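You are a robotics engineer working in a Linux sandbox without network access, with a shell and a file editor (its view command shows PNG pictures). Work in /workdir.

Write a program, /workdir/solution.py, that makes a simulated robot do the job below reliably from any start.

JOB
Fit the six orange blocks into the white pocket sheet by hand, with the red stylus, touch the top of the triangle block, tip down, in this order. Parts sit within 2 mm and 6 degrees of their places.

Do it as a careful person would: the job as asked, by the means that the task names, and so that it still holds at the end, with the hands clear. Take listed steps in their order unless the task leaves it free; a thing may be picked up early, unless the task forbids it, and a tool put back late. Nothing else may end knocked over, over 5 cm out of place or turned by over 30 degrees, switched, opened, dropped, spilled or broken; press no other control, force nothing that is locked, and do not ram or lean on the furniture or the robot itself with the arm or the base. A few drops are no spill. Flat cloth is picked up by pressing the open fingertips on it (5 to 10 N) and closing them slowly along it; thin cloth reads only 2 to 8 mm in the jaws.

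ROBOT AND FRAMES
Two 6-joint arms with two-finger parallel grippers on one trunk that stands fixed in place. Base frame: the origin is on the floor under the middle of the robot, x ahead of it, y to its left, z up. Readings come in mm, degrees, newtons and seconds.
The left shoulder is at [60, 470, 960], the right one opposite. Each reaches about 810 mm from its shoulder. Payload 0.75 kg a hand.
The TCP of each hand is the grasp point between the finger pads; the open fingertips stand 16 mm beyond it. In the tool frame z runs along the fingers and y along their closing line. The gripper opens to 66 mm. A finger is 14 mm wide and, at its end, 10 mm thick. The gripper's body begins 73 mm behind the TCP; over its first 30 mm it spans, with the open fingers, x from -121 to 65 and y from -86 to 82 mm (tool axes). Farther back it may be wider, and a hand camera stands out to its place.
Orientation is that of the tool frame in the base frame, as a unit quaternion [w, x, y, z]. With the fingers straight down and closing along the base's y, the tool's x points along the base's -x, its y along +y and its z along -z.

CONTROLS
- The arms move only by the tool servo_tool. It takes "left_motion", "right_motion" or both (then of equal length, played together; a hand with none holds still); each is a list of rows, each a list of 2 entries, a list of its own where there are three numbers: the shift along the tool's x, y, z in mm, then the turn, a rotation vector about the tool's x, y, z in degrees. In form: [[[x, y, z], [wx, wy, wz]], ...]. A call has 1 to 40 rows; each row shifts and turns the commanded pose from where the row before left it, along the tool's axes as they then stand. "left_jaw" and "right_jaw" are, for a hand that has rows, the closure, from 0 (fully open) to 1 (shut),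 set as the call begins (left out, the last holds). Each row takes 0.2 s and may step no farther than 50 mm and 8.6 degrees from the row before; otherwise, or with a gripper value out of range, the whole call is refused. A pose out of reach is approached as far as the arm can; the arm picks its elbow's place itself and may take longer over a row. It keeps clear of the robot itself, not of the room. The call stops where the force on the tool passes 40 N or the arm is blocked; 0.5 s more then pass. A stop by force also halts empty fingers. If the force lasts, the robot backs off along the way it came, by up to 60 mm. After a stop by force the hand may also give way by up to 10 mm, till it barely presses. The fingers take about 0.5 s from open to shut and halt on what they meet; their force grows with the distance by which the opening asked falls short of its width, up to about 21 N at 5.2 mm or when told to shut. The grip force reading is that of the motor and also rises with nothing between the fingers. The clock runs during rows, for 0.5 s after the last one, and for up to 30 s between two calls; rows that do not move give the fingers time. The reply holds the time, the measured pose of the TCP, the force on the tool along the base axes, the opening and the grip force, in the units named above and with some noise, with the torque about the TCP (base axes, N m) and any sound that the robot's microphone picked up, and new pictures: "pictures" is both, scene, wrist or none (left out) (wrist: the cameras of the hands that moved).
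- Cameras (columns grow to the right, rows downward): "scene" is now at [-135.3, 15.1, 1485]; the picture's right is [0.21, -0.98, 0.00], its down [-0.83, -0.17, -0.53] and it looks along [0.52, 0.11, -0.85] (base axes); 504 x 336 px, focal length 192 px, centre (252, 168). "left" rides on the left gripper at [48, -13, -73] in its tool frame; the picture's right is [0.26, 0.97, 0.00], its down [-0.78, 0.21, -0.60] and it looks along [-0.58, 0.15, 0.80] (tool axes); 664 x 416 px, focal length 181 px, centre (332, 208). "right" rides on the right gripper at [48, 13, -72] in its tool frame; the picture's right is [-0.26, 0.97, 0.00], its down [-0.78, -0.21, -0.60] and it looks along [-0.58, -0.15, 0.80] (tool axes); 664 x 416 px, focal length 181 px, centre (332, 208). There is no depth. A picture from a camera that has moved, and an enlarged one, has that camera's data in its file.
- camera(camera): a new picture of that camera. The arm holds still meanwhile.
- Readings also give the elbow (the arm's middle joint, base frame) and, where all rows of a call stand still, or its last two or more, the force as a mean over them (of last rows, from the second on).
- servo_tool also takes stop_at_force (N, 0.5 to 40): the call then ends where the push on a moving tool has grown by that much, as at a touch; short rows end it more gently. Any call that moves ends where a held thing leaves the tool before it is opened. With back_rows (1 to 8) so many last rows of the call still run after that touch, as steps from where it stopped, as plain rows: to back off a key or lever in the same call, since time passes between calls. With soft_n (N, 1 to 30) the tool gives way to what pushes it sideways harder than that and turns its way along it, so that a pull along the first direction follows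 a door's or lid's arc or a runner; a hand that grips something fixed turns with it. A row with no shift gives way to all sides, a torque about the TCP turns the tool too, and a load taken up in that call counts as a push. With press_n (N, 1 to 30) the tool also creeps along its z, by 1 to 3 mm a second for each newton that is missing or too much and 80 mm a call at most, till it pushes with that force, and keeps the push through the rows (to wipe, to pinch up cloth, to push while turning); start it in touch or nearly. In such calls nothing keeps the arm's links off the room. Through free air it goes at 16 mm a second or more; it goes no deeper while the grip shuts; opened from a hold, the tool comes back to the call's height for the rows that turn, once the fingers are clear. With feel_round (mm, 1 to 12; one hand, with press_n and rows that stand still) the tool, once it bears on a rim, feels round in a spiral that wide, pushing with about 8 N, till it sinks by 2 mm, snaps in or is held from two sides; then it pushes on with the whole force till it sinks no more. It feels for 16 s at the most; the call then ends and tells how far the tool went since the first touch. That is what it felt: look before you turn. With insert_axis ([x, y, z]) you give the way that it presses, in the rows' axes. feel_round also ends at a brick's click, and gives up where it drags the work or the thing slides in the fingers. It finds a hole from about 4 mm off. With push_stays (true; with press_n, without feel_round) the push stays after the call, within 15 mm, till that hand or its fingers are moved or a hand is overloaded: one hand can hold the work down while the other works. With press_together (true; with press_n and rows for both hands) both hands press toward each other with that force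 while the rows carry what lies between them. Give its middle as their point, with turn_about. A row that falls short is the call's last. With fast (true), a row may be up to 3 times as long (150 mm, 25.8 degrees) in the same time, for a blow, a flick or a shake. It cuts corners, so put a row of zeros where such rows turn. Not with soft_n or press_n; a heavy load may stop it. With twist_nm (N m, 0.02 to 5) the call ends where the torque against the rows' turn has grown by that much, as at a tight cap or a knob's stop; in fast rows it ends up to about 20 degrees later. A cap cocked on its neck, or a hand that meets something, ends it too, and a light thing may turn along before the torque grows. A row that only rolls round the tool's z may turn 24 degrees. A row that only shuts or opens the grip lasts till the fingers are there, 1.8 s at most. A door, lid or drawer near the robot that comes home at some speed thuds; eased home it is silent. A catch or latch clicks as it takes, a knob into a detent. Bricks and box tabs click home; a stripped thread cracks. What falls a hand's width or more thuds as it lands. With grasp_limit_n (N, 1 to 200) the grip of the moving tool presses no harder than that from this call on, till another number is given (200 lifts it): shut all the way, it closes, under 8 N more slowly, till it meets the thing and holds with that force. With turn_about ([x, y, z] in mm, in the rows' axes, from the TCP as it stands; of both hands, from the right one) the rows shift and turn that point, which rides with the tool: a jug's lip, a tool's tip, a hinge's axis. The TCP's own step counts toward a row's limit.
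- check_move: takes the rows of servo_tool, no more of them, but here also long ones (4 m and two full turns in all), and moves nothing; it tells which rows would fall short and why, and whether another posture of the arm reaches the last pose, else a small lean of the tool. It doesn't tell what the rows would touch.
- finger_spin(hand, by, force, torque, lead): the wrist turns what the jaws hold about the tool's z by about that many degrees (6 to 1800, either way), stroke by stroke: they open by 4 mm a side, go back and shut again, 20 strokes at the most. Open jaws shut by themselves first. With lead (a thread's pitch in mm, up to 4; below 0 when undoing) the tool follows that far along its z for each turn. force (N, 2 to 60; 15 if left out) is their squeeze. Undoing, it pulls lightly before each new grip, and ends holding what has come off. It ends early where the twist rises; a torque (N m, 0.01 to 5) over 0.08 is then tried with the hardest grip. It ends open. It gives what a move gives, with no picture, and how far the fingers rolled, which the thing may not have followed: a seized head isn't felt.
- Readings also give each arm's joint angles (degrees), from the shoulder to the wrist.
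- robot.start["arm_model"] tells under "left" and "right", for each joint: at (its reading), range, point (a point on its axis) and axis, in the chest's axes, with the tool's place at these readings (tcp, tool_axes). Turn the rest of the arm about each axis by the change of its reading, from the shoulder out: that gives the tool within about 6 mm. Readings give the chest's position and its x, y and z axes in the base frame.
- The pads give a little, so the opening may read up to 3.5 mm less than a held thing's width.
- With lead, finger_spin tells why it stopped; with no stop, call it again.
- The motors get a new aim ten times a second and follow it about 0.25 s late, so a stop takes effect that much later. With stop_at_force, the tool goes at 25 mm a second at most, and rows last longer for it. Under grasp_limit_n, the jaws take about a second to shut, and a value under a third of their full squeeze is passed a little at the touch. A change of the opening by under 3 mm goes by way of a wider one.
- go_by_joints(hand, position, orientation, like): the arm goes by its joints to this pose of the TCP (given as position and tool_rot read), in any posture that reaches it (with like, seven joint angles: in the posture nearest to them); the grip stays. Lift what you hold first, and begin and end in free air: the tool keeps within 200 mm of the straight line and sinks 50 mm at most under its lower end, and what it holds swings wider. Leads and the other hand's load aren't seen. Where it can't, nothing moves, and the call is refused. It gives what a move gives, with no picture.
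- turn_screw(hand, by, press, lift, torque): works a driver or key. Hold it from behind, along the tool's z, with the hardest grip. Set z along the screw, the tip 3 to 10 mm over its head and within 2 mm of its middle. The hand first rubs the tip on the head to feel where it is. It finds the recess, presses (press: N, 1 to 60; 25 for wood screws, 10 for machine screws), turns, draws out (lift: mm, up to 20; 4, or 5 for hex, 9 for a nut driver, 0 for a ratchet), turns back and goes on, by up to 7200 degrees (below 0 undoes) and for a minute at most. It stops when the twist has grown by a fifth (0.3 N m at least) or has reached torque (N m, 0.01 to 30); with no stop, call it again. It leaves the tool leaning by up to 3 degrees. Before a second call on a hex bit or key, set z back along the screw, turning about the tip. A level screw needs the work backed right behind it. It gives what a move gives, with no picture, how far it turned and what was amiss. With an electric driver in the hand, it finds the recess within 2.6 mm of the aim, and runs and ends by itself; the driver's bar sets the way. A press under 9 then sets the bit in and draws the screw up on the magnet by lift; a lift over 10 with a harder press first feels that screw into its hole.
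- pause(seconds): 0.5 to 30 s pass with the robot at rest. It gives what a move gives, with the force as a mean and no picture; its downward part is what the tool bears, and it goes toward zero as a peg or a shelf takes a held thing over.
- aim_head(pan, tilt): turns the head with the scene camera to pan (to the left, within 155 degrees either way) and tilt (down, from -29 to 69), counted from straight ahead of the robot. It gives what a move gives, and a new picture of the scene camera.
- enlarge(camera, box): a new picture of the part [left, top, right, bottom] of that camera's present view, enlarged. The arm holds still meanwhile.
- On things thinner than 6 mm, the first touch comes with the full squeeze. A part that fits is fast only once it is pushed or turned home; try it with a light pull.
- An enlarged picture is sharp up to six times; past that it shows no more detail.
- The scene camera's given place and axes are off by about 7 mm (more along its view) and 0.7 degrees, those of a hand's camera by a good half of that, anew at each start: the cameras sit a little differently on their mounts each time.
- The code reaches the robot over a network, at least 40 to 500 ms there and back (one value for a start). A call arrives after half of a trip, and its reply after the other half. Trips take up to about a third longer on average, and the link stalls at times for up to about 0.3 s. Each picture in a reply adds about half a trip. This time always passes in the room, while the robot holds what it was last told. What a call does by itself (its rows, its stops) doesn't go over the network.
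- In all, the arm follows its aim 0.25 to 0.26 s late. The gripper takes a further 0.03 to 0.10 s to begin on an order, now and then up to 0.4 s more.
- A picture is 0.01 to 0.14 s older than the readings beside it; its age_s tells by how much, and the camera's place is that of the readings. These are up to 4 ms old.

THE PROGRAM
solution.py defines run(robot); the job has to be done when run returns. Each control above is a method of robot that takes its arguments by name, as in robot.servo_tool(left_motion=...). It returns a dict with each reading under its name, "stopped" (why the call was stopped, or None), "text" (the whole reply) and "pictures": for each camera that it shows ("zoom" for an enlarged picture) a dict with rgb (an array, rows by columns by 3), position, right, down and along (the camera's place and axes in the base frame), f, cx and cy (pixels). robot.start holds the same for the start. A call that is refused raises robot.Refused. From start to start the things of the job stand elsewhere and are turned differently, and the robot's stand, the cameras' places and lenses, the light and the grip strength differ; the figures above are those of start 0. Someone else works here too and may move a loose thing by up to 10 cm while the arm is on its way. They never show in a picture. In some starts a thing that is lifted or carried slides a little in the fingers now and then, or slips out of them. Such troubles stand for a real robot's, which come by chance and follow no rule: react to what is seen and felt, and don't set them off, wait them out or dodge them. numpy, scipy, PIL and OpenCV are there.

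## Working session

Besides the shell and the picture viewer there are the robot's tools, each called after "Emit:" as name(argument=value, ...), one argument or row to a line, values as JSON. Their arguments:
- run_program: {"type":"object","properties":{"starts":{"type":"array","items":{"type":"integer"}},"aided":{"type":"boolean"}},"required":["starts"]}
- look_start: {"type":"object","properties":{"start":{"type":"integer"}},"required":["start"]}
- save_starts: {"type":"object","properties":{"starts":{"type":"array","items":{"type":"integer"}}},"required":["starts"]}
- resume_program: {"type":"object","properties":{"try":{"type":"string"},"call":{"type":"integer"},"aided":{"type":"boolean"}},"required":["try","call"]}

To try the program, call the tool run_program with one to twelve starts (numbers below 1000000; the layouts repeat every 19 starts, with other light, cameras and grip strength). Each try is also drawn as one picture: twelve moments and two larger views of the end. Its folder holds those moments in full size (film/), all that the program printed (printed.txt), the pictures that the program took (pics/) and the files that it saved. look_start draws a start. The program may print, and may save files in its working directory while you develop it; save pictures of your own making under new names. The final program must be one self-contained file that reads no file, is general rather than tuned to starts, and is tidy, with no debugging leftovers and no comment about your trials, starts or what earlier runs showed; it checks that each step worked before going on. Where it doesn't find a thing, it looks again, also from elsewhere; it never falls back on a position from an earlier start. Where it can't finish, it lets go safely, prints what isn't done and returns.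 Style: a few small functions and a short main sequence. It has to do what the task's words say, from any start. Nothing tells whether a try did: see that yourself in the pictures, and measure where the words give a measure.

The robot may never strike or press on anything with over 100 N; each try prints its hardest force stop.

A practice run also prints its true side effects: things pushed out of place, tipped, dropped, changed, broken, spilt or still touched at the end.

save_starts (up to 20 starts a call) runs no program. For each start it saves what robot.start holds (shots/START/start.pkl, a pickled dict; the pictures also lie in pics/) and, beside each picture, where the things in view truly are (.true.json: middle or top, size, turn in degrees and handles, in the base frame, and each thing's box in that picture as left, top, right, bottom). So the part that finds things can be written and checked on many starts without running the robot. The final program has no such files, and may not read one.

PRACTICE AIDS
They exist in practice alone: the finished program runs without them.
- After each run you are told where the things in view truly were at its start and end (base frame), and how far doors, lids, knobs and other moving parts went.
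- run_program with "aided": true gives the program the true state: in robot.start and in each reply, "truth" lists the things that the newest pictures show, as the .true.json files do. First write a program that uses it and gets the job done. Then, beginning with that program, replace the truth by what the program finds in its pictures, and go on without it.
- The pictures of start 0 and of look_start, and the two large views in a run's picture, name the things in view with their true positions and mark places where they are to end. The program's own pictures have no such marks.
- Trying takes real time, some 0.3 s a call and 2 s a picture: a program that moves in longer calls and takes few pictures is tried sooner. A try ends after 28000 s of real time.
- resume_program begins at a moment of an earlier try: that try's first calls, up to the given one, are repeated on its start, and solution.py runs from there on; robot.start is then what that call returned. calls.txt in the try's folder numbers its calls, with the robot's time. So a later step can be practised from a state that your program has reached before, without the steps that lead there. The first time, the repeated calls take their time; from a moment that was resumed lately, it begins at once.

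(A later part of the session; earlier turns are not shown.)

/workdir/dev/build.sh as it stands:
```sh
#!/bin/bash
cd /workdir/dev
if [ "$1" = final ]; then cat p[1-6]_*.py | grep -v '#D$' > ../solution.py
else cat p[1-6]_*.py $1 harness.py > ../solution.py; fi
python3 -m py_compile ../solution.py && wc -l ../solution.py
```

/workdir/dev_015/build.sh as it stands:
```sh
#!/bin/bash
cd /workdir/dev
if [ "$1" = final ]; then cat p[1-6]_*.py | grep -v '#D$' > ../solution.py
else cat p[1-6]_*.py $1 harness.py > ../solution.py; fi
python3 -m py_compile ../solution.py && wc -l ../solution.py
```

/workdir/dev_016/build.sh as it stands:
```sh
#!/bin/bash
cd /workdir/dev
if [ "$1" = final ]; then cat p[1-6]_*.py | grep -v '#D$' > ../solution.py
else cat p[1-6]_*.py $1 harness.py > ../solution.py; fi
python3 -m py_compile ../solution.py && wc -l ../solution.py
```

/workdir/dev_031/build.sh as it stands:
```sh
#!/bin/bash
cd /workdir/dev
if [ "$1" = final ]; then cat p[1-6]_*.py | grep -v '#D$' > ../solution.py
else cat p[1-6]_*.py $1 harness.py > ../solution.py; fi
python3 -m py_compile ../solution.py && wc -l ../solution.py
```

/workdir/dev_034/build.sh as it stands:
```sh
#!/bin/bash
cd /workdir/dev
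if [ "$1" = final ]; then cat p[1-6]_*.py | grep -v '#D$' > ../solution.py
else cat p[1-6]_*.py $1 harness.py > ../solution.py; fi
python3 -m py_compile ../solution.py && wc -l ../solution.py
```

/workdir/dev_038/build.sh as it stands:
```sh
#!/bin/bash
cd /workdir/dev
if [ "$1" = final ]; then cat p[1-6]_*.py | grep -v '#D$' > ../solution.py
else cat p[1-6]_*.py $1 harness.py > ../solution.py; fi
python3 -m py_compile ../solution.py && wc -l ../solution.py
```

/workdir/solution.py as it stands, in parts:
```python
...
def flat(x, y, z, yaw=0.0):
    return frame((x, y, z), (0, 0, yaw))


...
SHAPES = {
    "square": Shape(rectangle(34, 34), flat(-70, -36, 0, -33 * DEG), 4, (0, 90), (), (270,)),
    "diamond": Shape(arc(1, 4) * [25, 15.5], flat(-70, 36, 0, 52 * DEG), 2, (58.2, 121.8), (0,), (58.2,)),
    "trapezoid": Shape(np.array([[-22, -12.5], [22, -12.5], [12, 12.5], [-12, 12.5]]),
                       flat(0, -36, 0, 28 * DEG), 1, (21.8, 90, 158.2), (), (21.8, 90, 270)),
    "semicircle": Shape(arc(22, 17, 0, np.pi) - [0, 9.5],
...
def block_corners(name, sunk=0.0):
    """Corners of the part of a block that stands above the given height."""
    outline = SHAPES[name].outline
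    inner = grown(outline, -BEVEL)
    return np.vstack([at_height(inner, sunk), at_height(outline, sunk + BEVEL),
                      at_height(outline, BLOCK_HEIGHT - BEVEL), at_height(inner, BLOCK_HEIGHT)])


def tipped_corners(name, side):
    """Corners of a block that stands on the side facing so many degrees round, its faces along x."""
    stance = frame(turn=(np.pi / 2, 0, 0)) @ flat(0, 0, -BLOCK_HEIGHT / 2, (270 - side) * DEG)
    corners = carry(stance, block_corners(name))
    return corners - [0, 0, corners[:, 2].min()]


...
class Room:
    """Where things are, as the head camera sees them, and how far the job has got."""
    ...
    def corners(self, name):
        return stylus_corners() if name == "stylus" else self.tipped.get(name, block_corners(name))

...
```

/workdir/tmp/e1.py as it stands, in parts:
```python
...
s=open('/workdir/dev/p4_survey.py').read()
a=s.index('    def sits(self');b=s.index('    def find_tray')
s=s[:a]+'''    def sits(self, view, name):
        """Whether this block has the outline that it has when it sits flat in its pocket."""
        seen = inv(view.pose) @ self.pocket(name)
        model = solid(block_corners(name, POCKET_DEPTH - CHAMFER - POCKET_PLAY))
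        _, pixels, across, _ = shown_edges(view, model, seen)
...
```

```bash
cd /workdir; cat dev/p5_plan.py
```

```text
# ---------------------------------------------------------------- planning

# The gripper's rail, camera, bracket and wrist, as points in the tool frame.
BODY = np.vstack([lattice((-24, 24), (-80, 80), (-101, -73)),
                  lattice((-36, 36), (-42, 42), (-101, -73)),
                  lattice((37, 65), (-27, 27), (-86, -60)),
                  lattice((-121, -51), (-26, 26), (-136, -80)),
                  lattice((-35, 35), (-35, 35), (-200, -115), 24)])
MARGINS = (0.5, 2, 3.5, 5, 8, 16)
GRIP_HEIGHT = POCKET_DEPTH + 3
# How high a block may stand that is on its side, or that is not made out.
TIPPED_HEIGHT = 45
# A block that stands on a side is set down like this: leaning so far on one edge that it falls flat.
LEANING = frame((0, 15, 1), (40 * DEG, 0, 0)) @ flat(0, BLOCK_HEIGHT / 2, 0)
# A hand that is tilted farther than this from the vertical does not see the sheet under it.
BLIND_TILT = 72 * DEG
# How many degrees the hand is tilted and turned askew, and how much higher than usual it grips.
EASY_LEANS = [(tilt, 0, 0) for tilt in range(-8, 33, 8)]
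BOLD_LEANS = [(tilt, askew, higher) for tilt in range(-16, 49, 8) for askew in (0, -10, 10)
              for higher in (-4.5, 0, 2.5) if higher + abs(tilt) / 8 <= 5]
# The stages of planning: the leans, whether by a relay, and the cost that is low enough to stop at.
STAGES = [(EASY_LEANS, False, 6), (EASY_LEANS, True, 16), (BOLD_LEANS, False, 16), (BOLD_LEANS, True, np.inf)]

# A grasp: the tool's pose in the thing's frame, the thing's width in the jaws, and a cost.
Grasp = namedtuple("Grasp", "arm pose width cost")
# A transfer: take the thing with this grasp and opening, and bring it to this pose.
# If it is relayed, the thing only waits there for another grasp.
Transfer = namedtuple("Transfer", "cost name grasp opening target relayed")
# An attempt that was made at a thing: with which arm, and the tool's pose at the grasp.
Attempt = namedtuple("Attempt", "name arm tool")


def finger_points(gap, spare=0):
    """Points that the fingers pass between this gap and one that is wider by the spare.
    They are 14 by 10 mm at their ends and widen farther back."""
    layers = []
    for back in (0, 4, 8, 13, 19, 26, 34, 44, 55, 70, 85):
        taper = min(back, 55)
        xs = np.linspace(min(-7, -3.5 - 0.36 * taper), 7 + 0.48 * taper, 4)
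        ys = gap / 2 + np.linspace(0, spare / 2 + max(10, 4 + 0.43 * taper), 4)
        layers += itertools.product(xs, np.r_[ys, -ys], [16 - back])
    return np.array(layers)


def obstacles(room, without):
    """Everything to keep clear of: its pose, its outline and its height above the table."""
    things = [(np.eye(4), ROBOT_PLATE, ROBOT_PLATE_TOP - min(room.table, USUAL_TABLE_HEIGHT)),
              (room.sheet, SHEET, SHEET_HEIGHT), *((room.case, *part) for part in KEEP_OUT)]
    things += [(frame(middle), arc(radius + 3, 12), TIPPED_HEIGHT)
               for middle, radius in room.strays if room.vacant(middle)]
    if room.tray is not None:
        things += [(room.tray, TRAY, TRAY_FLOOR)] + [(room.tray, side, TRAY_RIM) for side in TRAY_SIDES]
    if room.stand is not None:
        things.append((room.stand, arc(STAND_RADIUS + 1, 12), STAND_FLOOR))
        things.append((room.stand, arc(TUBE_RADIUS + 1, 12), STAND_FLOOR + TUBE_HEIGHT))
        if without != "stylus":
            things.append((room.stand, arc(BORE_RADIUS + 2, 12), STAND_FLOOR + STYLUS_LENGTH))
    for name, pose in room.blocks().items():
        outline, height = SHAPES[name].outline, BLOCK_HEIGHT
        if name in room.tipped:
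            outline, height = rectangle(50, BLOCK_HEIGHT), TIPPED_HEIGHT
        if name != without:
            things.append((pose, outline, pose[2, 3] + height - room.table))
    return things


class Ground:
    """Height maps of the obstacles, one for each margin by which they are widened."""

    def __init__(self, room, without=None, tallest=255):
        self.origin, self.attempts = np.array([0, -700, room.table]), room.attempts
        self.lift = 55 if without == "stylus" else 25
        self.maps = {margin: np.zeros((1400, 1000), np.uint8) for margin in MARGINS}
        things = [thing for thing in obstacles(room, without) if thing[2] <= tallest]
        for pose, outline, height in sorted(things, key=lambda thing: thing[2]):
            for margin, heights in self.maps.items():
                corners = carry(pose, at_height(grown(outline, margin), 0)) - self.origin
                cv2.fillConvexPoly(heights, np.int32(corners[:, :2].round()), round(height))

    def headroom(self, poses, points, margin):
        """For each pose, the least height of these points above what is under them."""
        x, y, z = np.moveaxis(poses[:, :3, :3] @ points.T + (poses[:, :3, 3] - self.origin)[..., None], 1, 0)
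        return (z - self.maps[margin][np.int32(y + 0.5).clip(0, 1399), np.int32(x + 0.5).clip(0, 999)]).min(1)

    def resting(self, stylus):
        """The pose of a stylus that lies at about this one, as low as the ground lets it."""
        x, y, _ = stylus[:3, 2]
        base = flat(*carry(stylus, [0, 0, STYLUS_LENGTH / 2]), np.arctan2(y, x))
        poses = np.array([base @ about_y(slope * DEG) @ LYING for slope in range(-20, 21)])
        heights = self.headroom(poses, lattice((0, 0), (0, 0), (0, STYLUS_LENGTH), 2), 0.5)
        return raised(poses[heights.argmax()], STYLUS_WIDTH / 2 - heights.max())

    def repeats(self, grasp, pose):
        """A cost for grasps like those tried at the same place before, so that others get their turn."""
        gaps = [twist(inv(tool) @ pose @ grasp.pose) for _, arm, tool in self.attempts if arm is grasp.arm]
        return 3 * sum(norm(gap[:3]) < 10 and norm(gap[3:]) < 12 * DEG for gap in gaps)

    def costs(self, grasp, poses, spare):
        """How awkward a grasp is on a thing at these poses; infinite out of reach or in a clash."""
        tools, arm = np.reshape(poses, (-1, 4, 4)) @ grasp.pose, grasp.arm
        costs = np.full(len(tools), np.inf)
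        fine = arm.reaches(tools) & arm.reaches(raised(tools, self.lift))
        if fine.any():
            tools, fingers = tools[fine], finger_points(grasp.width, spare)
            clashes = np.array([self.headroom(tools, fingers, margin) < 0.7 for margin in MARGINS[:4]])
            _, _, elbow, _, bend, spin = arm.posture(tools).T / DEG
            awkward = ((35 - elbow).clip(0) / 8) ** 2 + ((28 - bend).clip(0) / 8) ** 2 + abs(spin) / 200
            blocked = clashes[0] | (self.headroom(tools, BODY, 8) < 8)
            costs[fine] = np.where(blocked, np.inf, grasp.cost + awkward + 1.5 * clashes.sum(0))
        return costs


def block_grasps(name, arms, leans):
    """Grasps along each grip line, with the hand tilted about that line."""
    shape, grasps = SHAPES[name], []
    lines = [(angle, 0) for angle in shape.firm_grips] + [(angle, 6) for angle in shape.corner_grips]
    for (angle, cost), flip in itertools.product(lines, (-90, 90)):
        turn = flat(0, 0, 0, (angle + flip) * DEG)
        x, y, _ = carry(inv(turn), at_height(shape.outline, 0)).T
        contacts = x[y > y.max() - 0.1], x[y < y.min() + 0.1]
        middle = (max(map(min, contacts)) + min(map(max, contacts))) / 2
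        for arm, (tilt, askew, higher) in itertools.product(arms, leans):
            height = GRIP_HEIGHT + higher + 7 * abs(np.sin(tilt * DEG))
            tips = flat(middle, (y.max() + y.min()) / 2, height, askew * DEG)
            pose = turn @ tips @ pointing(tilt * DEG) @ frame(-PAD_END)
            grasps.append(Grasp(arm, pose, np.ptp(y), cost + higher + (tilt / 16) ** 2 + abs(askew) / 2))
    return grasps


def stylus_holds(standing):
    """Tilt to the stylus's axis, height along it, how far the fingertips pass the axis, and a cost."""
    if standing:
        return [(tilt, height, 8, ((tilt - 36) / 24) ** 2)
                for tilt in range(24, 77, 4) for height in range(48, 85, 12)]
    return [(tilt, height, min(4, (low - 7 * abs(np.cos(tilt * DEG))) / np.sin(tilt * DEG)),
             ((tilt - 72) / 24) ** 2 + 5.2 - low)
            for tilt in range(54, 127, 8) for height in range(24, 85, 12) for low in (5.2, 2.7)]


def stylus_grasps(room, ground):
    """Each hold twice: from the side that is easiest now, and from above as the stylus lies."""
    spins, grasps = turned(np.eye(4), 60), []
    for arm, (tilt, height, depth, cost) in itertools.product(room.arms, stylus_holds(upright(room.stylus))):
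        pose = frame((0, 0, height)) @ pointing(tilt * DEG) @ frame([0, 0, depth] - PAD_END)
        grasp = Grasp(arm, pose, STYLUS_WIDTH, cost + abs(height - 64) / 30)
        spin = spins[ground.costs(grasp, room.stylus @ spins, 7).argmin()]
        grasps += [grasp, grasp._replace(pose=spin @ pose)]
    return grasps


def taking(ground, grasp, pose):
    """The cost of taking a thing with this grasp, and the opening to do it with."""
    cost, spare = min((ground.costs(grasp, pose, 14)[0], 14), (ground.costs(grasp, pose, 7)[0] + 2, 7))
    return cost + ground.repeats(grasp, pose), grasp.width + spare


def easiest(ground, grasp, poses, extra=0):
    """The least cost of setting a thing down at one of these poses, and that pose."""
    costs = ground.costs(grasp, poses, 10) + extra
    return costs.min(), poses[costs.argmin()]


def finishing(room, ground, name, grasp):
    """The cost of doing with a held thing what the job asks, and the pose to bring it to."""
    if name != "stylus":
        return easiest(ground, grasp, turned(room.pocket(name), SHAPES[name].folds))
    tops, slants = turned(raised(room.pocket("triangle"), BLOCK_HEIGHT), 60), np.array([0, 12, -12])
    tops = np.vstack([tops @ frame(turn=slant * DEG * grasp.pose[:3, 1]) for slant in slants])
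    blind = (tops @ grasp.pose)[:, 2, 2] > -np.cos(BLIND_TILT)
    cost, target = easiest(ground, grasp, tops, np.where(blind, np.inf, np.repeat(abs(slants) / 2, 60)))
    return cost + easiest(ground, grasp, turned(room.stand, 60))[0], target


def turned(pose, count):
    return np.array([pose @ flat(0, 0, 0, 2 * np.pi * k / count) for k in range(count)])


def free_spots(room, ground, outline):
    """Poses on the tray and on the sheet's margins where there is room for this outline."""
    spots = [room.sheet @ flat(x, y, 0) for x in (-35, 35) for y in (-78, 78)]
    if room.tray is not None:
        spots += [room.tray @ frame(point) for point in lattice((-64, 64), (-39, 39), (TRAY_FLOOR,) * 2, 40)]
    spots = np.vstack([turned(spot, 18) for spot in spots])
    return spots[ground.headroom(spots, around(at_height(outline, 0), 4)[0], 8) > -2]


def cheapest(options):
    return min((option for option in options if option and option.cost < np.inf),
               key=lambda option: option.cost, default=None)


def onward_costs(room, ground, name, grasps, spots):
    """For each spot, the cost of letting a thing wait there and finishing with a second grasp."""
    finals = np.array([finishing(room, ground, name, grasp)[0] for grasp in grasps])
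    costs = np.min([final + ground.costs(grasp, spots, 14)
                    for final, grasp in zip(finals, grasps) if final <= finals.min() + 4], axis=0)
    earlier = sum(attempt.name == name for attempt in room.attempts)
    return costs + norm((spots - room.sheet)[:, :2, 3], axis=1) / 500 + 4 * (1 + earlier)


def transfers(room, name, leans, relayed):
    """Ways to finish with a thing, or to bring it to a spot from where a second grasp can do that."""
    ground, pose = Ground(room, name), room.loose.get(name, room.stylus)
    grasps = stylus_grasps(room, ground) if name == "stylus" else block_grasps(name, room.arms, leans)
    if relayed:
        spots = (free_spots(room, ground, rectangle(STYLUS_LENGTH, 40)) @ LYING if name == "stylus"
                 else free_spots(room, ground, SHAPES[name].outline))
        if not len(spots):
            return
        onward = onward_costs(room, ground, name, grasps, spots)
    for grasp in grasps:
        cost, opening = taking(ground, grasp, pose)
        if cost < np.inf:
            rest, target = (easiest(ground, grasp, spots, onward) if relayed
                            else finishing(room, ground, name, grasp))
            yield Transfer(cost + rest, name, grasp, opening, target, relayed)


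def topplings(room, name):
    """Ways to take a block that stands on a side by its faces, and to topple it at a low free spot."""
    ground, corners = Ground(room, name), room.corners(name)
    top = corners[corners[:, 2] > corners[:, 2].max() - 1].mean(0)
    spots = free_spots(room, ground, rectangle(48, 60))
    for arm, flip, tilt in itertools.product(room.arms, (0, np.pi), range(-16, 41, 8)):
        pose = flat(*top - [0, 0, 7], flip) @ pointing(tilt * DEG) @ frame(-PAD_END)
        grasp = Grasp(arm, pose, BLOCK_HEIGHT, (tilt / 16) ** 2)
        cost, opening = taking(ground, grasp, room.loose[name])
        if cost < np.inf and len(spots):
            rest, target = easiest(ground, grasp, spots @ LEANING, spots[:, 2, 3] - room.table)
            yield Transfer(cost + rest, name, grasp, opening, target, True)


def plan(room):
    """The easiest next transfer; relays and bold grasps are weighed only while nothing is easy."""
    names, stages = [name for name in room.loose if name not in room.tipped], STAGES
    best = cheapest(option for name in room.tipped for option in topplings(room, name))
    if len(room.seated) == len(SHAPES) and room.stylus is not None:
        names, stages = ["stylus"], STAGES[:1 if upright(room.stylus) else 2]
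    for leans, relayed, enough in stages:
        options = [option for name in names for option in transfers(room, name, leans, relayed)]
        best = cheapest(options + [best])
        if best and best.cost < enough:
            break
    if best is None:
        raise Trouble("nothing that is left can be seen and reached")
    return best
```

```bash
cd /workdir; cat dev/p6_skills.py; cat dev/harness.py dev/replay.py; cat tmp/w1.py tmp/st.py
```

```text
# ---------------------------------------------------------------- moving and looking

def travel(arm, goal, ground):
    """Rise, cross and sink to a pose, going no higher than it takes to clear everything."""
    last = arm.posture(goal)
    way = np.array([arm.tool(between(arm.joints, last, share)) for share in np.linspace(0, 1, 60)])
    lack = 11 - ground.headroom(way, np.vstack([BODY, finger_points(arm.gap), arm.load]), 16)
    level = (way[:, 2, 3] + lack)[lack > 0].max(initial=0)
    for pose in (arm.tool(), goal):
        if pose[2, 3] < level - 1:
            arm.move(raised(pose, level - pose[2, 3]))
    arm.move(goal)


def parking(arm):
    return frame(arm.shoulder + [250, 0, 70]) @ pointing(0)


def park(room, arm):
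    travel(arm, parking(arm), Ground(room))
    arm.anchor()


def viewpoint(room, arm, place, height, turn):
    """A pose in reach from which the hand's camera sees a place on the table."""
    way = (place - arm.shoulder)[:2]
    x, y = arm.shoulder[:2] + way * min(1 - 60 / norm(way), 590 / norm(way))
    return flat(x, y, room.table + height, np.arctan2(way[1], way[0]) + turn * DEG) @ pointing(15 * DEG)


def see_fingertips(arm):
    """Find where the camera sits on the hand, from the fingertips before a light ground."""
    view = arm.look(carry(arm.tool(), FINGER_TIP + at_height(rectangle(60, arm.gap + 50), -10)))
    view.hidden[:] = 0
    model = fingers_model(arm.gap)
    guesses = [inv(arm.eye()) @ frame(FINGER_TIP + [0, 0, z]) for z in range(-12, 13, 2)]
    starts = [seen for _, seen in scan(view, relief(view, 25), model, guesses, 14, 0.5)[:2]]
    return arm.calibrate(view, model, lambda errors: inv(arm.eye(errors)) @ frame(FINGER_TIP), starts, 0.5)


def see_sheet(room, arm, span=15):
    """Correct the arm's errors by the sheet, which is searched for within the span."""
    view = arm.look(carry(room.sheet, at_height(grown(SHEET, 5 + span / 2), 0)))
    view.hide_colour(np.minimum(view.orange, view.red))
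    guesses = [inv(view.pose) @ room.sheet @ flat(0, 0, z * span / 4, yaw * DEG)
               for yaw in np.arange(-span / 5, span / 5 + 1, 1.5) for z in (-1, 0, 1)]
    starts = [None] + [seen for _, seen in scan(view, relief(view, 10), sheet_sketch, guesses, span, 2.0)[:2]]

    def seen_with(errors):
        return inv(arm.tool(errors=errors) @ arm.eye(errors)) @ room.sheet
    return arm.calibrate(view, sheet_model, seen_with, starts, 0.65)


def see_block(room, arm, name, pose, span):
    """Where a block that is expected near this pose lies, by the hand's camera."""
    view = arm.look(ball(raised(pose, 9)[:3, 3], 32 + span))
    guesses = [pose @ flat(0, 0, z * span / 3, yaw * DEG) for yaw in range(-12, 13, 4) for z in range(3)]
    share, found = match(view, view.orange, room.corners(name), guesses, span)
    log("  see %s %.2f" % (name, share), (found - pose)[:3, 3], twist(inv(pose) @ found)[3:] / DEG)  #D
    draw(view, solid(room.corners(name)), inv(view.pose) @ found, "blk")  #D
    if share < 0.6:
        raise Trouble(f"the {name} block is not where it was seen")
    return found


def see_stand(arm, pose, span):
    """Where the stand is, by the hand's camera; if that does not make it out, the expected pose."""
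    view = arm.look(np.vstack([ball(pose[:3, 3], 40 + span), ball(arm.tool()[:3, 3], 5)]))
    view.hide_colour(view.red)
    share, found = search(view, view.light, stand_model, pose, span, signed=False)
    log("  see stand %.2f" % share, (found - pose)[:3, 3])  #D
    draw(view, stand_model, inv(view.pose) @ found, "stand")  #D
    return found if share > 0.55 else pose


def see_stylus(arm, pose, span):
    """Where the stylus stands or lies, by the hand's camera."""
    view = arm.look(np.vstack([ball(end, 15 + span) for end in carry(pose, [(0, 0, 10), (0, 0, 95)])]))
    share, found = search(view, view.red, solid(stylus_corners(upright(pose))), pose, span)
    log("  see stylus %.2f" % share, (found - pose)[:3, 3], twist(inv(pose) @ found)[3:] / DEG)  #D
    draw(view, solid(stylus_corners(upright(pose))), inv(view.pose) @ found, "sty")  #D
    if share < 0.45:
        raise Trouble("the stylus is not where it was seen")
    return found


def see_held(room, arm, name):
    """Find the thing between the fingers anew, since it may have slid."""
    corners = room.corners(name)
    view = arm.look(np.vstack([ball(point, 12) for point in carry(arm.tool() @ arm.held(), corners)]))
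    for other, pose in room.blocks().items():
        if name not in (other, "stylus"):
            view.hide(pose, room.corners(other))
    image = view.red if name == "stylus" else view.orange
    starts = [inv(view.pose) @ raised(view.pose @ arm.in_view, -slide) for slide in (0, 4, 8)]
    best = fit_solid(view, image, corners, starts, (8, 40))
    log("  held %s %.2f gap %.1f" % (name, best.share, arm.gap), twist(inv(arm.in_view) @ best.seen) / [1, 1, 1, DEG, DEG, DEG])  #D
    draw(view, solid(corners), best.seen, "held")  #D
    if best.share < 0.55 or arm.gap < 6:
        raise Trouble(f"the {name} is not in the fingers")
    arm.hold(arm.eye() @ best.seen, corners)


def learn_errors(room, arm):
    """Learn the errors of the arm and of its camera's mount."""
    arm.grip(44)
    fingertips = sheets = 0
    for height, turn in ((170, 0), (150, 25), (150, -25), (190, 10), (140, -10)):
        travel(arm, viewpoint(room, arm, room.sheet[:3, 3], height, turn), Ground(room))
        fingertips += see_fingertips(arm)
        sheets += see_sheet(room, arm, 60)
        if min(fingertips, sheets) >= 2:
            break
    park(room, arm)
    log("errors", arm.errors[:6] / DEG, arm.errors[6:12], arm.errors[12:] / DEG)  #D
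    if not (fingertips and sheets):
        raise Trouble(f"the {arm.side} hand's camera does not make out its fingers and the sheet")


def look_out(room, place, height):
    """Search round a place with the camera of the nearer hand."""
    log("LOOKOUT", place)  #D
    arm = min(room.arms, key=lambda arm: norm(arm.shoulder - place))
    arm.grip(FULL_GAP)
    travel(arm, viewpoint(room, arm, place, height, 0), Ground(room))
    see_sheet(room, arm, 30)
    room.find_things(arm, arm.look())
    park(room, arm)


def look_round(room):
    """Survey the table with the head; look with the hands for what that does not show well."""
    room.survey()
    if room.stylus is not None and not upright(room.stylus):
        middle, room.stylus = carry(room.stylus, [0, 0, STYLUS_LENGTH / 2]), None
        tried(room, look_out, room, middle, 150)
    for y in (-100, 100, -350, 350):
        if not room.all_seen():
            tried(room, look_out, room, np.array([400, y, room.table]), 220)


# ---------------------------------------------------------------- handling

def close_on(arm, grasp, pose, corners):
    """Sink from just above a thing and grip it."""
    goal = pose @ grasp.pose
    arm.sink(goal)
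    above = (arm.tool() - goal)[2, 3]
    log("  sunk", (arm.tool() - goal)[:3, 3])  #D
    if above > 2:
        arm.sink(raised(goal, 0.5 - above))
        log("  sunk", (arm.tool() - goal)[:3, 3])  #D
    elif above < -2:
        arm.settle(goal, 1.5)
        log("  sunk", (arm.tool() - goal)[:3, 3])  #D
    if (arm.tool() - goal)[2, 3] > 3.5:
        raise Trouble("the fingers landed on something")
    arm.grip(0)
    log("  gripped gap %.1f of %.1f" % (arm.gap, grasp.width), (arm.tool() - goal)[:3, 3])  #D
    if not -6 < arm.gap - grasp.width < 1.5:
        raise Trouble("the fingers did not close as planned")
    arm.hold(inv(arm.tool()) @ pose, corners)
    arm.origin = arm.joints, arm.held()


def origin(arm):
    """The pose that the held thing was taken from."""
    joints, held = arm.origin
    return arm.tool(joints) @ held


def let_go(arm, grasp):
    arm.grip(max(arm.gap + 4, grasp.width + 10))
    arm.hold(None)
    arm.move(raised(arm.tool(), 30), 10)


def bring(room, arm, name, target, height):
    travel(arm, raised(target, height) @ inv(arm.held()), Ground(room, name))


def hover(room, arm, name, target, height, within):
    """Hold the thing just over its place, by where it now lies in the fingers."""
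    see_held(room, arm, name)
    arm.settle(raised(target, height) @ inv(arm.held()), within)


def hover_on_sheet(room, arm, name, target, height, within):
    if not (see_sheet(room, arm) or see_sheet(room, arm, 30)):
        raise Trouble("the sheet is not where it was seen")
    hover(room, arm, name, target, height, within)


def press(arm, target, depth):
    """Aim the held thing so far below its place; give how high above that place it comes to rest."""
    arm.sink(raised(target, -depth) @ inv(arm.held()))
    log("  pressed", depth, twist(inv(target) @ arm.tool() @ arm.held()) / [1, 1, 1, DEG, DEG, DEG])  #D
    return (arm.tool() @ arm.held() - target)[2, 3]


def take_block(room, transfer):
    name, grasp = transfer.name, transfer.grasp
    arm, pose = grasp.arm, room.loose[name]
    arm.grip(transfer.opening)
    travel(arm, raised(pose @ grasp.pose, 35), Ground(room))
    for span, within in ((18, 4), (5, 2)):
        pose = see_block(room, arm, name, pose, span)
        arm.settle(raised(pose @ grasp.pose, 14), within)
    close_on(arm, grasp, pose, room.corners(name))
    see_held(room, arm, name)


def insert(room, arm, name, target):
    """Press the block into its pocket; where it stays on the rim, lift it and aim anew.
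    From the second try on it need only be well inside the chamfer: once free, it slips in."""
    bring(room, arm, name, target, 28)
    hover_on_sheet(room, arm, name, target, POCKET_DEPTH + 6, 3)
    for low_enough in (3, 4.2, 4.2, 4.5, 4.5, 4.5):
        hover_on_sheet(room, arm, name, target, POCKET_DEPTH + 3.5, 1.0)
        if press(arm, target, 2.5) < low_enough:
            return
        arm.move(raised(target, POCKET_DEPTH + 7) @ inv(arm.held()), 5)
    raise Trouble(f"the {name} block does not go into its pocket")


def take_stylus(room, transfer):
    grasp, arm, pose = transfer.grasp, transfer.grasp.arm, room.stylus
    arm.grip(transfer.opening)
    travel(arm, raised(pose @ grasp.pose, 60), Ground(room))
    for span, height, within in ((18, 50, 3), (5, 12, 1.5)):
        pose = see_stylus(arm, pose, span)
        arm.settle(raised(pose @ grasp.pose, height), within)
    close_on(arm, grasp, pose, stylus_corners())
    arm.move(raised(arm.tool(), TUBE_HEIGHT + 18), 5)
    see_held(room, arm, "stylus")
    # Unless it slid, its place in the fingers tells best where it stood.
    joints, gripped = arm.origin
    if norm((arm.held() - gripped)[:3, 3]) < 5:
        arm.origin = joints, arm.held()


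def touch(room, arm, target):
    """Set the tip of the stylus on the triangle block: the arm stays behind its aim once it is there."""
    bring(room, arm, "stylus", target, 25)
    hover_on_sheet(room, arm, "stylus", target, 8, 2.5)
    for depth in (7, 10, 13):
        if press(arm, target, depth) + depth > 5:
            room.robot.pause(seconds=1)
            return
    raise Trouble("the stylus met nothing")


def put_back(room, arm, pose):
    """Set the stylus into the bore of its stand; where it stays on the rim, lift it and aim anew."""
    bring(room, arm, "stylus", pose, TUBE_HEIGHT + 25)
    pose = see_stand(arm, pose, 8)
    hover(room, arm, "stylus", pose, TUBE_HEIGHT + 14, 2.5)
    for shift in [(0, 0), *arc(4, 6)]:
        target = see_stand(arm, flat(*shift, 0) @ pose, 4)
        hover(room, arm, "stylus", target, TUBE_HEIGHT + 6, 1.5)
        if press(arm, raised(target, TUBE_HEIGHT - 12), 0) < 6 and press(arm, target, 2) < 15:
            return
        arm.move(raised(target, TUBE_HEIGHT + 14) @ inv(arm.held()), 5)
    raise Trouble("the stylus does not go into its stand")


def use_stylus(room, grasp, target):
    if not room.touched:
        touch(room, grasp.arm, target)
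        room.touched = True
    grasp = grasp._replace(pose=inv(grasp.arm.held()))
    _, home = easiest(Ground(room, "stylus"), grasp, turned(room.stand, 60))
    put_back(room, grasp.arm, origin(grasp.arm) if upright(room.stylus) else home)


def set_down(room, arm, name, target):
    bring(room, arm, name, target, 28)
    see_sheet(room, arm)
    hover(room, arm, name, target, 8, 2.5)
    press(arm, target, 3)


def topple(arm, target):
    """Open the fingers round a block that leans, and draw them away to the side where it falls."""
    arm.grip(BLOCK_HEIGHT + 10)
    arm.hold(None)
    arm.move(frame(target[:3, 2] * [50, 50, 10]) @ arm.tool(), 3)


def carry_out(room, transfer):
    name, arm, target = transfer.name, transfer.grasp.arm, transfer.target
    (take_stylus if name == "stylus" else take_block)(room, transfer)
    if transfer.relayed:
        set_down(room, arm, name, target)
    elif name == "stylus":
        use_stylus(room, transfer.grasp, target)
    else:
        insert(room, arm, name, target)
    if name in room.tipped:
        topple(arm, target)
    if name != "stylus":
        room.loose[name] = target


def take_back(room, arm, name):
    """Set a thing that is still in the fingers down where it was taken from."""
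    if len(arm.load) and arm.gap > 6:
        clear = TUBE_HEIGHT + 15 if name == "stylus" else 15
        bring(room, arm, name, origin(arm), clear + 10)
        arm.settle(raised(origin(arm), clear) @ inv(arm.held()), 2)
        press(arm, origin(arm), 1)


def tried(room, action, *arguments):
    """Whether a step went through; if not, say why."""
    try:
        action(*arguments)
    except (Trouble, room.robot.Refused) as trouble:
        log("TROUBLE", trouble)  #D
        print("Trouble:", trouble)
        return False
    return True


# ---------------------------------------------------------------- the job

def get_ready(room):
    for arm in room.arms:
        arm.anchor()
        arm.move(parking(arm))
    room.survey()
    for arm in room.arms:
        learn_errors(room, arm)


def next_step(room):
    """Move the next block or, once all sit, use the stylus; end with the hand empty and parked."""
    transfer = plan(room)
    arm, pose = transfer.grasp.arm, room.loose.get(transfer.name, room.stylus)
    log("  from", pose[:3, 3], pose[:3, 2], transfer.grasp.pose[:3, 3])  #D
    log("PLAN", transfer.name, arm.side, "cost %.1f tilt %.0f" % (transfer.cost, np.arccos(-transfer.grasp.pose[2, 2]) / DEG), transfer.target[:3, 3], "relay" * transfer.relayed)  #D
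    room.attempts.append(Attempt(transfer.name, arm, pose @ transfer.grasp.pose))
    if not tried(room, carry_out, room, transfer):
        tried(room, take_back, room, arm, transfer.name)
    tried(room, let_go, arm, transfer.grasp)
    if not tried(room, park, room, arm):
        park(room, arm)


def run(robot):
    room = Room(robot, [Arm(robot, side) for side in ("left", "right")])
    try:
        get_ready(room)
        look_round(room)
        while room.undone() and len(room.attempts) < 30:
            next_step(room)
            look_round(room)
    except (Trouble, robot.Refused) as trouble:
        print("Stopped:", trouble)
    print("Not done: " + ", ".join(room.undone()) if room.undone() else "Done.")
# development only: logging, recording and drawing
import pickle as _pk, time as _time, os as _os
np.set_printoptions(precision=2, suppress=True, linewidth=200)
_calls = []
DRAW = False
def log(*a):
    if DRAW: print("[%d]" % len(_calls), *a)
    else:
        with open("log.txt", "a") as f: print("[%d]" % len(_calls), *a, file=f)
def draw(view, model, seen, tag):
    if not DRAW: return
    _pk.dump((len(_calls), seen, view.pose, view.hidden), open("/workdir/tmp/draw/%03d_%s.pkl" % (len(_calls), tag), "wb"))
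    im = np.uint8(np.clip(np.exp(view.light / 130) - 60, 0, 255))
    im = np.dstack([im, im, np.uint8(np.clip(im - view.orange * .5 - view.red, 0, 255))])
    im[view.hidden > 0, 0] = np.maximum(im[view.hidden > 0, 0], 90)
    im = cv2.resize(im, None, fx=2, fy=2, interpolation=cv2.INTER_CUBIC)
    for u in view.pixels(seen, model(seen)[0]).clip(-999, 9999): cv2.circle(im, tuple(np.int32((u * 2 + .5) * 8)), 10, (0, 255, 0), -1, cv2.LINE_AA, 3)
    cv2.imwrite("/workdir/tmp/draw/%03d_%s.png" % (len(_calls), tag), im)
class _Recorder:
    def __init__(s, robot):
        s._r = robot; s.start = robot.start; s.Refused = robot.Refused; s.truth = None
        if s.start["time_s"] > 1 and not getattr(robot, "replay", False) is True:
            base = _pk.load(open("/workdir/runs/017_start2/calls.pkl", "rb"))[0]
            s.start = {"arm_model": base["arm_model"], **s.start, **robot.pause(seconds=0.5)}
            s.start["pictures"] = {c: robot.camera(camera=c)["pictures"][c] for c in ("scene", "left", "right")}
        global _start; _start = s.start
    def __getattr__(s, name):
        def call(**k):
            r = getattr(s._r, name)(**k)
            if r.get("truth"): s.truth = r["truth"]
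            rec = dict(r); rec["pictures"] = {c: {**p, "rgb": cv2.imencode(".png", p["rgb"])[1]} for c, p in r.get("pictures", {}).items()}
            _calls.append((name, k, rec))
            if r.get("stopped"): log("STOPPED", r["stopped"])
            return r
        return call
_run = run
def run(robot):
    t = _time.time()
    try: _run(_Recorder(robot))
    finally:
        print("real time %.0f s, calls %d, pictures %d" % (_time.time() - t, len(_calls), sum(len(c[2]["pictures"]) for c in _calls)))
        if not getattr(robot, "replay", False) is True: _pk.dump((_start, _calls), open("calls.pkl", "wb"))
import sys,pickle,cv2,os,glob,shutil
sys.path.insert(0,'/workdir');import solution as S
run=glob.glob('/workdir/runs/%s*'%sys.argv[1])[0]
start,calls=pickle.load(open(run+'/calls.pkl','rb'))
class R:
    replay=True;Refused=type('Refused',(Exception,),{})
    def __init__(s):s.start=start;s.i=0
    def __getattr__(s,name):
        def call(**k):
            if s.i>=min(len(calls),int(sys.argv[2]) if len(sys.argv)>2 else 9999) or calls[s.i][0]!=name: print('replay diverges at',s.i,name);os._exit(0)
            r=dict(calls[s.i][2]);s.i+=1
            r['pictures']={c:{**p,'rgb':cv2.imdecode(p['rgb'],1)} for c,p in r['pictures'].items()};return r
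        return call
shutil.rmtree('/workdir/tmp/draw',True);os.makedirs('/workdir/tmp/draw');S.DRAW=True
S.run(R())
import sys,pickle,cv2,os,glob,importlib.util,numpy as np
cv2.setNumThreads(1)
run=glob.glob('/workdir/runs/%s*'%sys.argv[1])[0]
spec=importlib.util.spec_from_file_location('S',run+'/solution.py');S=importlib.util.module_from_spec(spec);spec.loader.exec_module(S)
start,calls=pickle.load(open(run+'/calls.pkl','rb'))
out=[]
class End(BaseException):pass
class R:
    replay=True;Refused=type('Refused',(Exception,),{})
    def __init__(s):s.start=start;s.i=0
    def __getattr__(s,name):
        def call(**k):
            if s.i>=len(calls) or calls[s.i][0]!=name: print('diverges',s.i);raise End()
            r=dict(calls[s.i][2]);s.i+=1
            r['pictures']={c:{**p,'rgb':cv2.imdecode(p['rgb'],1)} for c,p in r['pictures'].items()};return r
        return call
r=R();S.log=lambda *a:None
V=S.View.__init__
def init(s,p):V(s,p);s.n=r.i
S.View.__init__=init
fs=S.fit_solid
def fit_solid(view,image,corners,starts,reaches):
    res=fs(view,image,corners,starts,reaches)
    f=sys._getframe(1).f_code.co_name
    if f=='match':f=sys._getframe(2).f_code.co_name
    out.append(dict(kind=f,n=view.n,red=image is view.red,corners=corners,starts=starts,reaches=reaches,hidden=np.packbits(view.hidden>0),share=res.share,seen=res.seen,pose=view.pose))
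    return res
S.fit_solid=fit_solid
si=S.Room.sits
def sits(s,view,name):
    res=si(s,view,name);out.append(dict(kind='sits',n=view.n,name=name,res=res,pose=view.pose,sheet=s.sheet));return res
S.Room.sits=sits
try:S.run(r)
except End:pass
pickle.dump(out,open('/workdir/tmp/fits/%s.pkl'%run.split('/')[-1],'wb'));print(run,len(out))
import sys,glob,re
for d in sorted(glob.glob('/workdir/runs/%s*'%sys.argv[1])):
    print(d.split('/')[-1],end=': ');out=''
    for l in open(d+'/log.txt'):
        if 'PLAN' in l:w=l.split();out+=' |%s %s%s'%(w[2][:4],w[3][0],w[7])
        m=re.search(r'pressed (\S+) \[ *(\S+) +(\S+) +(\S+)',l)
        if m and m[1]!='3':out+=' (%.1f %.1f %.1f)'%tuple(map(float,m.groups()[1:]))
        if 'TROUBLE' in l:out+=' !'+l.split()[0]+' '.join(l.split()[2:9])
        if 'LOOKOUT' in l:out+=' LOOK'
    print(out)
```

```bash
cd /workdir; dev/build.sh; cp solution.py tmp/newsol.py; cat > tmp/w5.py <<'E'
import sys,pickle,cv2,os,glob,importlib.util,numpy as np
cv2.setNumThreads(1)
def load(p):
    spec=importlib.util.spec_from_file_location('S',p);S=importlib.util.module_from_spec(spec);spec.loader.exec_module(S);return S
N=load('/workdir/tmp/newsol.py');N.log=lambda *a:None
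run=glob.glob('/workdir/runs/%s*'%sys.argv[1])[0]
S=load(run+'/solution.py')
start,calls=pickle.load(open(run+'/calls.pkl','rb'))
class End(BaseException):pass
class R:
    replay=True;Refused=type('Refused',(Exception,),{})
    def __init__(s):s.start=start;s.i=0
    def __getattr__(s,name):
        def call(**k):
            if s.i>=len(calls) or calls[s.i][0]!=name: print('diverges',s.i);raise End()
            r=dict(calls[s.i][2]);s.i+=1
            r['pictures']={c:{**p,'rgb':cv2.imdecode(p['rgb'],1)} for c,p in r['pictures'].items()};return r
        return call
r=R();S.log=lambda *a:None
m=S.match;rec=[]
def match(view,image,corners,guesses,span):
    res=m(view,image,corners,guesses,span)
    if image is view.orange and sys._getframe(1).f_code.co_name!='see_block':
        name=[n for n in S.SHAPES if S.block_corners(n).shape==corners.shape and np.allclose(S.block_corners(n),corners)]
        if name: rec.append((view,view.hidden.copy(),name[0],guesses[0],span,res))
    return res
S.match=match
fb=S.Room.find_blocks
def find_blocks(s,camera,whole):
    rec.clear();before=set(s.loose);fb(s,camera,whole)
    att={a[0] for a in s.attempts}
    for name in set(s.loose)-before:
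        mine=[x for x in rec if x[2]==name and np.allclose(x[5][1][:2,3],s.loose[name][:2,3])]
        if not mine: continue
        view,hid,_,g,span,(share,pose)=mine[0]
        if share<0.9 or name in att:
            h=view.hidden;view.hidden=hid
            gs=[g@N.flat(0,0,0,y*N.DEG) for y in range(0,360,8)]
            t=max(N.match(view,view.orange,N.tipped_corners(name,side),gs,span)[0] for side in N.SHAPES[name].sides)
            view.hidden=h
            print(run[-11:],r.i,name,'att' if name in att else '-','flat %.2f tipped %.2f'%(share,t),'FALSE?' if t-.1>share and share<.9 else '',flush=True)
S.Room.find_blocks=find_blocks
try:S.run(r)
except End:pass
E
cd tmp; (for r in 034_start46 034_start48 034_start51 034_start55 031_start39 031_start40; do python3 w5.py $r; done > w5a.txt 2>&1 &) ; (for r in 034_start47 034_start49 034_start50 034_start52 034_start53 038_start28; do python3 w5.py $r; done > w5b.txt 2>&1 &); sleep 420; cat w5a.txt w5b.txt
```

```text
1538 ../solution.py
034_start46 9 trapezoid - flat 0.86 tipped 0.84 
034_start46 36 trapezoid - flat 0.89 tipped 0.84 
034_start46 65 trapezoid - flat 0.89 tipped 0.85 
Trouble: the semicircle block is not where it was seen
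034_start46 79 trapezoid - flat 0.87 tipped 0.86 
034_start46 79 semicircle att flat 0.99 tipped 0.62 
034_start46 108 semicircle att flat 0.99 tipped 0.64 
034_start46 165 trapezoid - flat 0.87 tipped 0.85 
034_start46 190 trapezoid - flat 0.90 tipped 0.86 
034_start46 190 triangle att flat 1.00 tipped 0.49 
034_start46 217 trapezoid - flat 0.85 tipped 0.85 
034_start46 241 trapezoid att flat 0.99 tipped 0.63 
Done.
real time 107 s, calls 305, pictures 132
034_start48 9 pentagon - flat 0.83 tipped 0.81 
034_start48 9 triangle - flat 0.85 tipped 0.31 
034_start48 33 trapezoid - flat 0.81 tipped 0.87 
034_start48 33 pentagon - flat 0.81 tipped 0.80 
034_start48 33 triangle - flat 0.86 tipped 0.33 
034_start48 63 square - flat 0.87 tipped 0.48 
034_start48 63 triangle - flat 0.87 tipped 0.31 
034_start48 91 square - flat 0.81 tipped 0.52 
034_start48 91 trapezoid - flat 0.81 tipped 0.84 
034_start48 91 triangle - flat 0.87 tipped 0.33 
034_start48 123 trapezoid - flat 0.81 tipped 0.85 
034_start48 123 triangle - flat 0.86 tipped 0.30 
034_start48 148 triangle att flat 1.00 tipped 0.53 
Trouble: the left arm fell short: stopped in row 1 (left hand): the held thing left the tool; the commanded pose is now the measured one
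034_start48 177 trapezoid - flat 0.89 tipped 0.88 
034_start48 201 trapezoid - flat 0.89 tipped 0.86 
034_start48 201 diamond att flat 1.00 tipped 0.83 
034_start48 228 trapezoid - flat 0.90 tipped 0.87 
034_start48 251 trapezoid att flat 1.00 tipped 0.62 
Done.
real time 94 s, calls 314, pictures 131
034_start51 9 pentagon - flat 0.85 tipped 0.64 
034_start51 33 pentagon - flat 0.83 tipped 0.57 
Trouble: the pentagon block is not where it was seen
034_start51 45 square - flat 0.88 tipped 0.42 
034_start51 45 pentagon att flat 0.96 tipped 0.32 
Trouble: the right arm fell short: stopped in row 7 (right hand): the held thing left the tool; the commanded pose is now the measured one
034_start51 198 triangle att flat 1.00 tipped 0.52 
Done.
real time 95 s, calls 299, pictures 124
034_start55 9 trapezoid - flat 0.85 tipped 0.49 
034_start55 9 triangle - flat 0.83 tipped 0.34 
034_start55 33 square - flat 0.86 tipped 0.62 
034_start55 33 trapezoid - flat 0.78 tipped 0.46 
034_start55 33 triangle - flat 0.81 tipped 0.34 
034_start55 58 trapezoid - flat 0.83 tipped 0.46 
034_start55 58 triangle att flat 1.00 tipped 0.43 
034_start55 91 trapezoid - flat 0.83 tipped 0.46 
034_start55 91 pentagon - flat 0.90 tipped 0.81 
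034_start55 121 square - flat 0.86 tipped 0.66 
034_start55 121 trapezoid - flat 0.77 tipped 0.47 
034_start55 145 trapezoid - flat 0.83 tipped 0.47 
034_start55 145 diamond att flat 1.00 tipped 1.00 
Trouble: the left arm fell short: stopped in row 7 (left hand): the held thing left the tool; the commanded pose is now the measured one
034_start55 179 trapezoid - flat 0.84 tipped 0.46 
034_start55 207 square att flat 1.00 tipped 1.00 
034_start55 207 trapezoid - flat 0.82 tipped 0.47 
034_start55 237 trapezoid - flat 0.73 tipped 0.49 
034_start55 265 trapezoid att flat 0.85 tipped 0.54 
034_start47 9 pentagon - flat 0.87 tipped 0.82 
034_start47 9 trapezoid - flat 0.81 tipped 0.50 
034_start47 33 pentagon - flat 0.87 tipped 0.83 
034_start47 67 square - flat 0.80 tipped 0.67 
034_start47 67 trapezoid - flat 0.81 tipped 0.52 
Trouble: the semicircle block is not where it was seen
034_start47 79 square - flat 0.80 tipped 0.70 
034_start47 79 semicircle att flat 1.00 tipped 0.65 
034_start47 104 triangle att flat 1.00 tipped 1.00 
034_start47 104 square - flat 0.80 tipped 0.69 
034_start47 104 semicircle att flat 1.00 tipped 0.61 
034_start47 104 trapezoid - flat 0.81 tipped 0.49 
034_start47 132 square - flat 0.80 tipped 0.68 
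034_start47 132 semicircle att flat 1.00 tipped 0.64 
034_start47 132 trapezoid - flat 0.82 tipped 0.50 
034_start47 157 trapezoid - flat 0.88 tipped 0.53 
034_start47 157 semicircle att flat 1.00 tipped 0.67 
034_start47 157 square att flat 0.91 tipped 0.81 
034_start47 187 semicircle att flat 0.96 tipped 0.61 
034_start47 187 trapezoid - flat 0.82 tipped 0.51 
Trouble: the sheet is not where it was seen
034_start47 217 semicircle att flat 0.96 tipped 0.74 
034_start47 217 diamond att flat 0.96 tipped 0.84 
034_start47 246 trapezoid - flat 0.81 tipped 0.51 
034_start47 246 diamond att flat 0.96 tipped 0.85 
Trouble: the diamond is not in the fingers
034_start47 270 diamond att flat 0.95 tipped 0.86 
034_start47 294 trapezoid - flat 0.83 tipped 0.51 
034_start47 294 diamond att flat 1.00 tipped 1.00 
Trouble: the sheet is not where it was seen
034_start47 326 trapezoid - flat 0.83 tipped 0.51 
034_start47 326 diamond att flat 1.00 tipped 0.98 
034_start47 353 trapezoid - flat 0.82 tipped 0.51 
034_start47 378 trapezoid att flat 0.80 tipped 0.35 
Done.
real time 145 s, calls 442, pictures 177
034_start49 8 triangle - flat 0.73 tipped 0.37 
034_start49 8 trapezoid - flat 0.72 tipped 0.52 
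034_start49 31 triangle - flat 0.75 tipped 0.37 
034_start49 31 trapezoid - flat 0.76 tipped 0.53 
034_start49 83 triangle - flat 0.76 tipped 0.37 
034_start49 83 trapezoid - flat 0.75 tipped 0.52 
034_start49 113 triangle - flat 0.85 tipped 0.37 
034_start49 113 trapezoid - flat 0.76 tipped 0.53 
034_start49 144 triangle - flat 0.90 tipped 0.37 
034_start49 144 trapezoid - flat 0.78 tipped 0.53 
034_start49 168 triangle att flat 1.00 tipped 0.42 
034_start49 168 trapezoid - flat 0.84 tipped 0.52 
034_start49 200 trapezoid - flat 0.76 tipped 0.52 
034_start49 227 square att flat 1.00 tipped 0.99 
034_start49 227 trapezoid - flat 0.75 tipped 0.52 
034_start49 266 trapezoid - flat 0.75 tipped 0.52 
034_start49 289 trapezoid att flat 1.00 tipped 0.76 
Done.
real time 96 s, calls 363, pictures 134
034_start50 8 square - flat 0.90 tipped 0.84 
034_start50 8 pentagon - flat 0.81 tipped 0.80 
034_start50 31 pentagon - flat 0.84 tipped 0.79 
034_start50 64 pentagon - flat 0.84 tipped 0.81 
034_start50 96 pentagon - flat 0.83 tipped 0.79 
034_start50 181 square att flat 1.00 tipped 0.92 
034_start50 231 trapezoid att flat 1.00 tipped 0.64 
Done.
real time 92 s, calls 299, pictures 121
034_start52 120 square att flat 0.96 tipped 0.81 
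034_start52 175 trapezoid att flat 0.99 tipped 0.51 
```

```bash
cd /workdir/tmp; sleep 240; grep -c . w5a.txt w5b.txt; grep FALSE w5a.txt w5b.txt; pgrep -f w5.py; cat t2.py | head -50
```

```text
w5a.txt:83
w5b.txt:91
4243
import pickle,time,json,sys
sys.path.insert(0,'/workdir');import solution as S;from solution import *
S.log=lambda *a:None
def anchor(self):self.wanted=self.aim=self.joints
Arm.anchor=anchor
def truth(s):
    T={}
    for c in ['scene','left','right']:
        for t in json.load(open(f'/workdir/shots/{s}/pics/000_{c}.true.json'))['things']:T[t['name']]=t
    return T
def mkroom(s):
    class Rb:
        start=pickle.load(open(f'/workdir/shots/{s}/start.pkl','rb'))
    T=truth(s);rb=Rb();arms=[Arm(rb,h) for h in('left','right')];room=Room(rb,arms)
    room.case=room.sheet=flat(*T['pocket sheet']['centre'][:2],762,-np.pi/2)
    t=T.get('block tray',dict(centre=[307,-82],yaw=-88));room.tray=flat(*t['centre'][:2],750,t['yaw']*DEG)
    room.stylus=room.stand=flat(*T.get('red stylus',T.get('stylus stand'))['centre'][:2],758)
    room.loose={n:flat(*T[n+' block']['centre'][:2],T[n+' block']['foot_top_z'][0],T[n+' block']['yaw']*DEG) for n in SHAPES}
    return room
def play(room):
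    out=[]
    for it in range(16):
        try:p=plan(room)
        except Trouble:out.append('STUCK '+' '.join(room.loose));break
        out.append('%s:%s%d%s(%.0f)'%(p.name[:3],p.grasp.arm.side[0],round(np.arccos(-p.grasp.pose[2,2])/DEG),'>' if p.relayed else '',p.cost))
        room.attempts.append(Attempt(p.name,p.grasp.arm,room.loose.get(p.name,room.stylus)@p.grasp.pose))
        if p.name=='stylus':
            if not p.relayed:break
            room.stylus=p.target
        elif p.relayed:room.loose[p.name]=p.target
        else:room.seated.add(p.name);del room.loose[p.name]
    return out
if __name__=='__main__':
  for s in map(int,sys.argv[1:]):
    room=mkroom(s);t0=time.time();mn=min(p[0,3] for p in room.loose.values())
    print(s,'sx %d min %d'%(room.sheet[0,3],mn),' '.join(play(room)),'%.0fs'%(time.time()-t0),flush=True)
```

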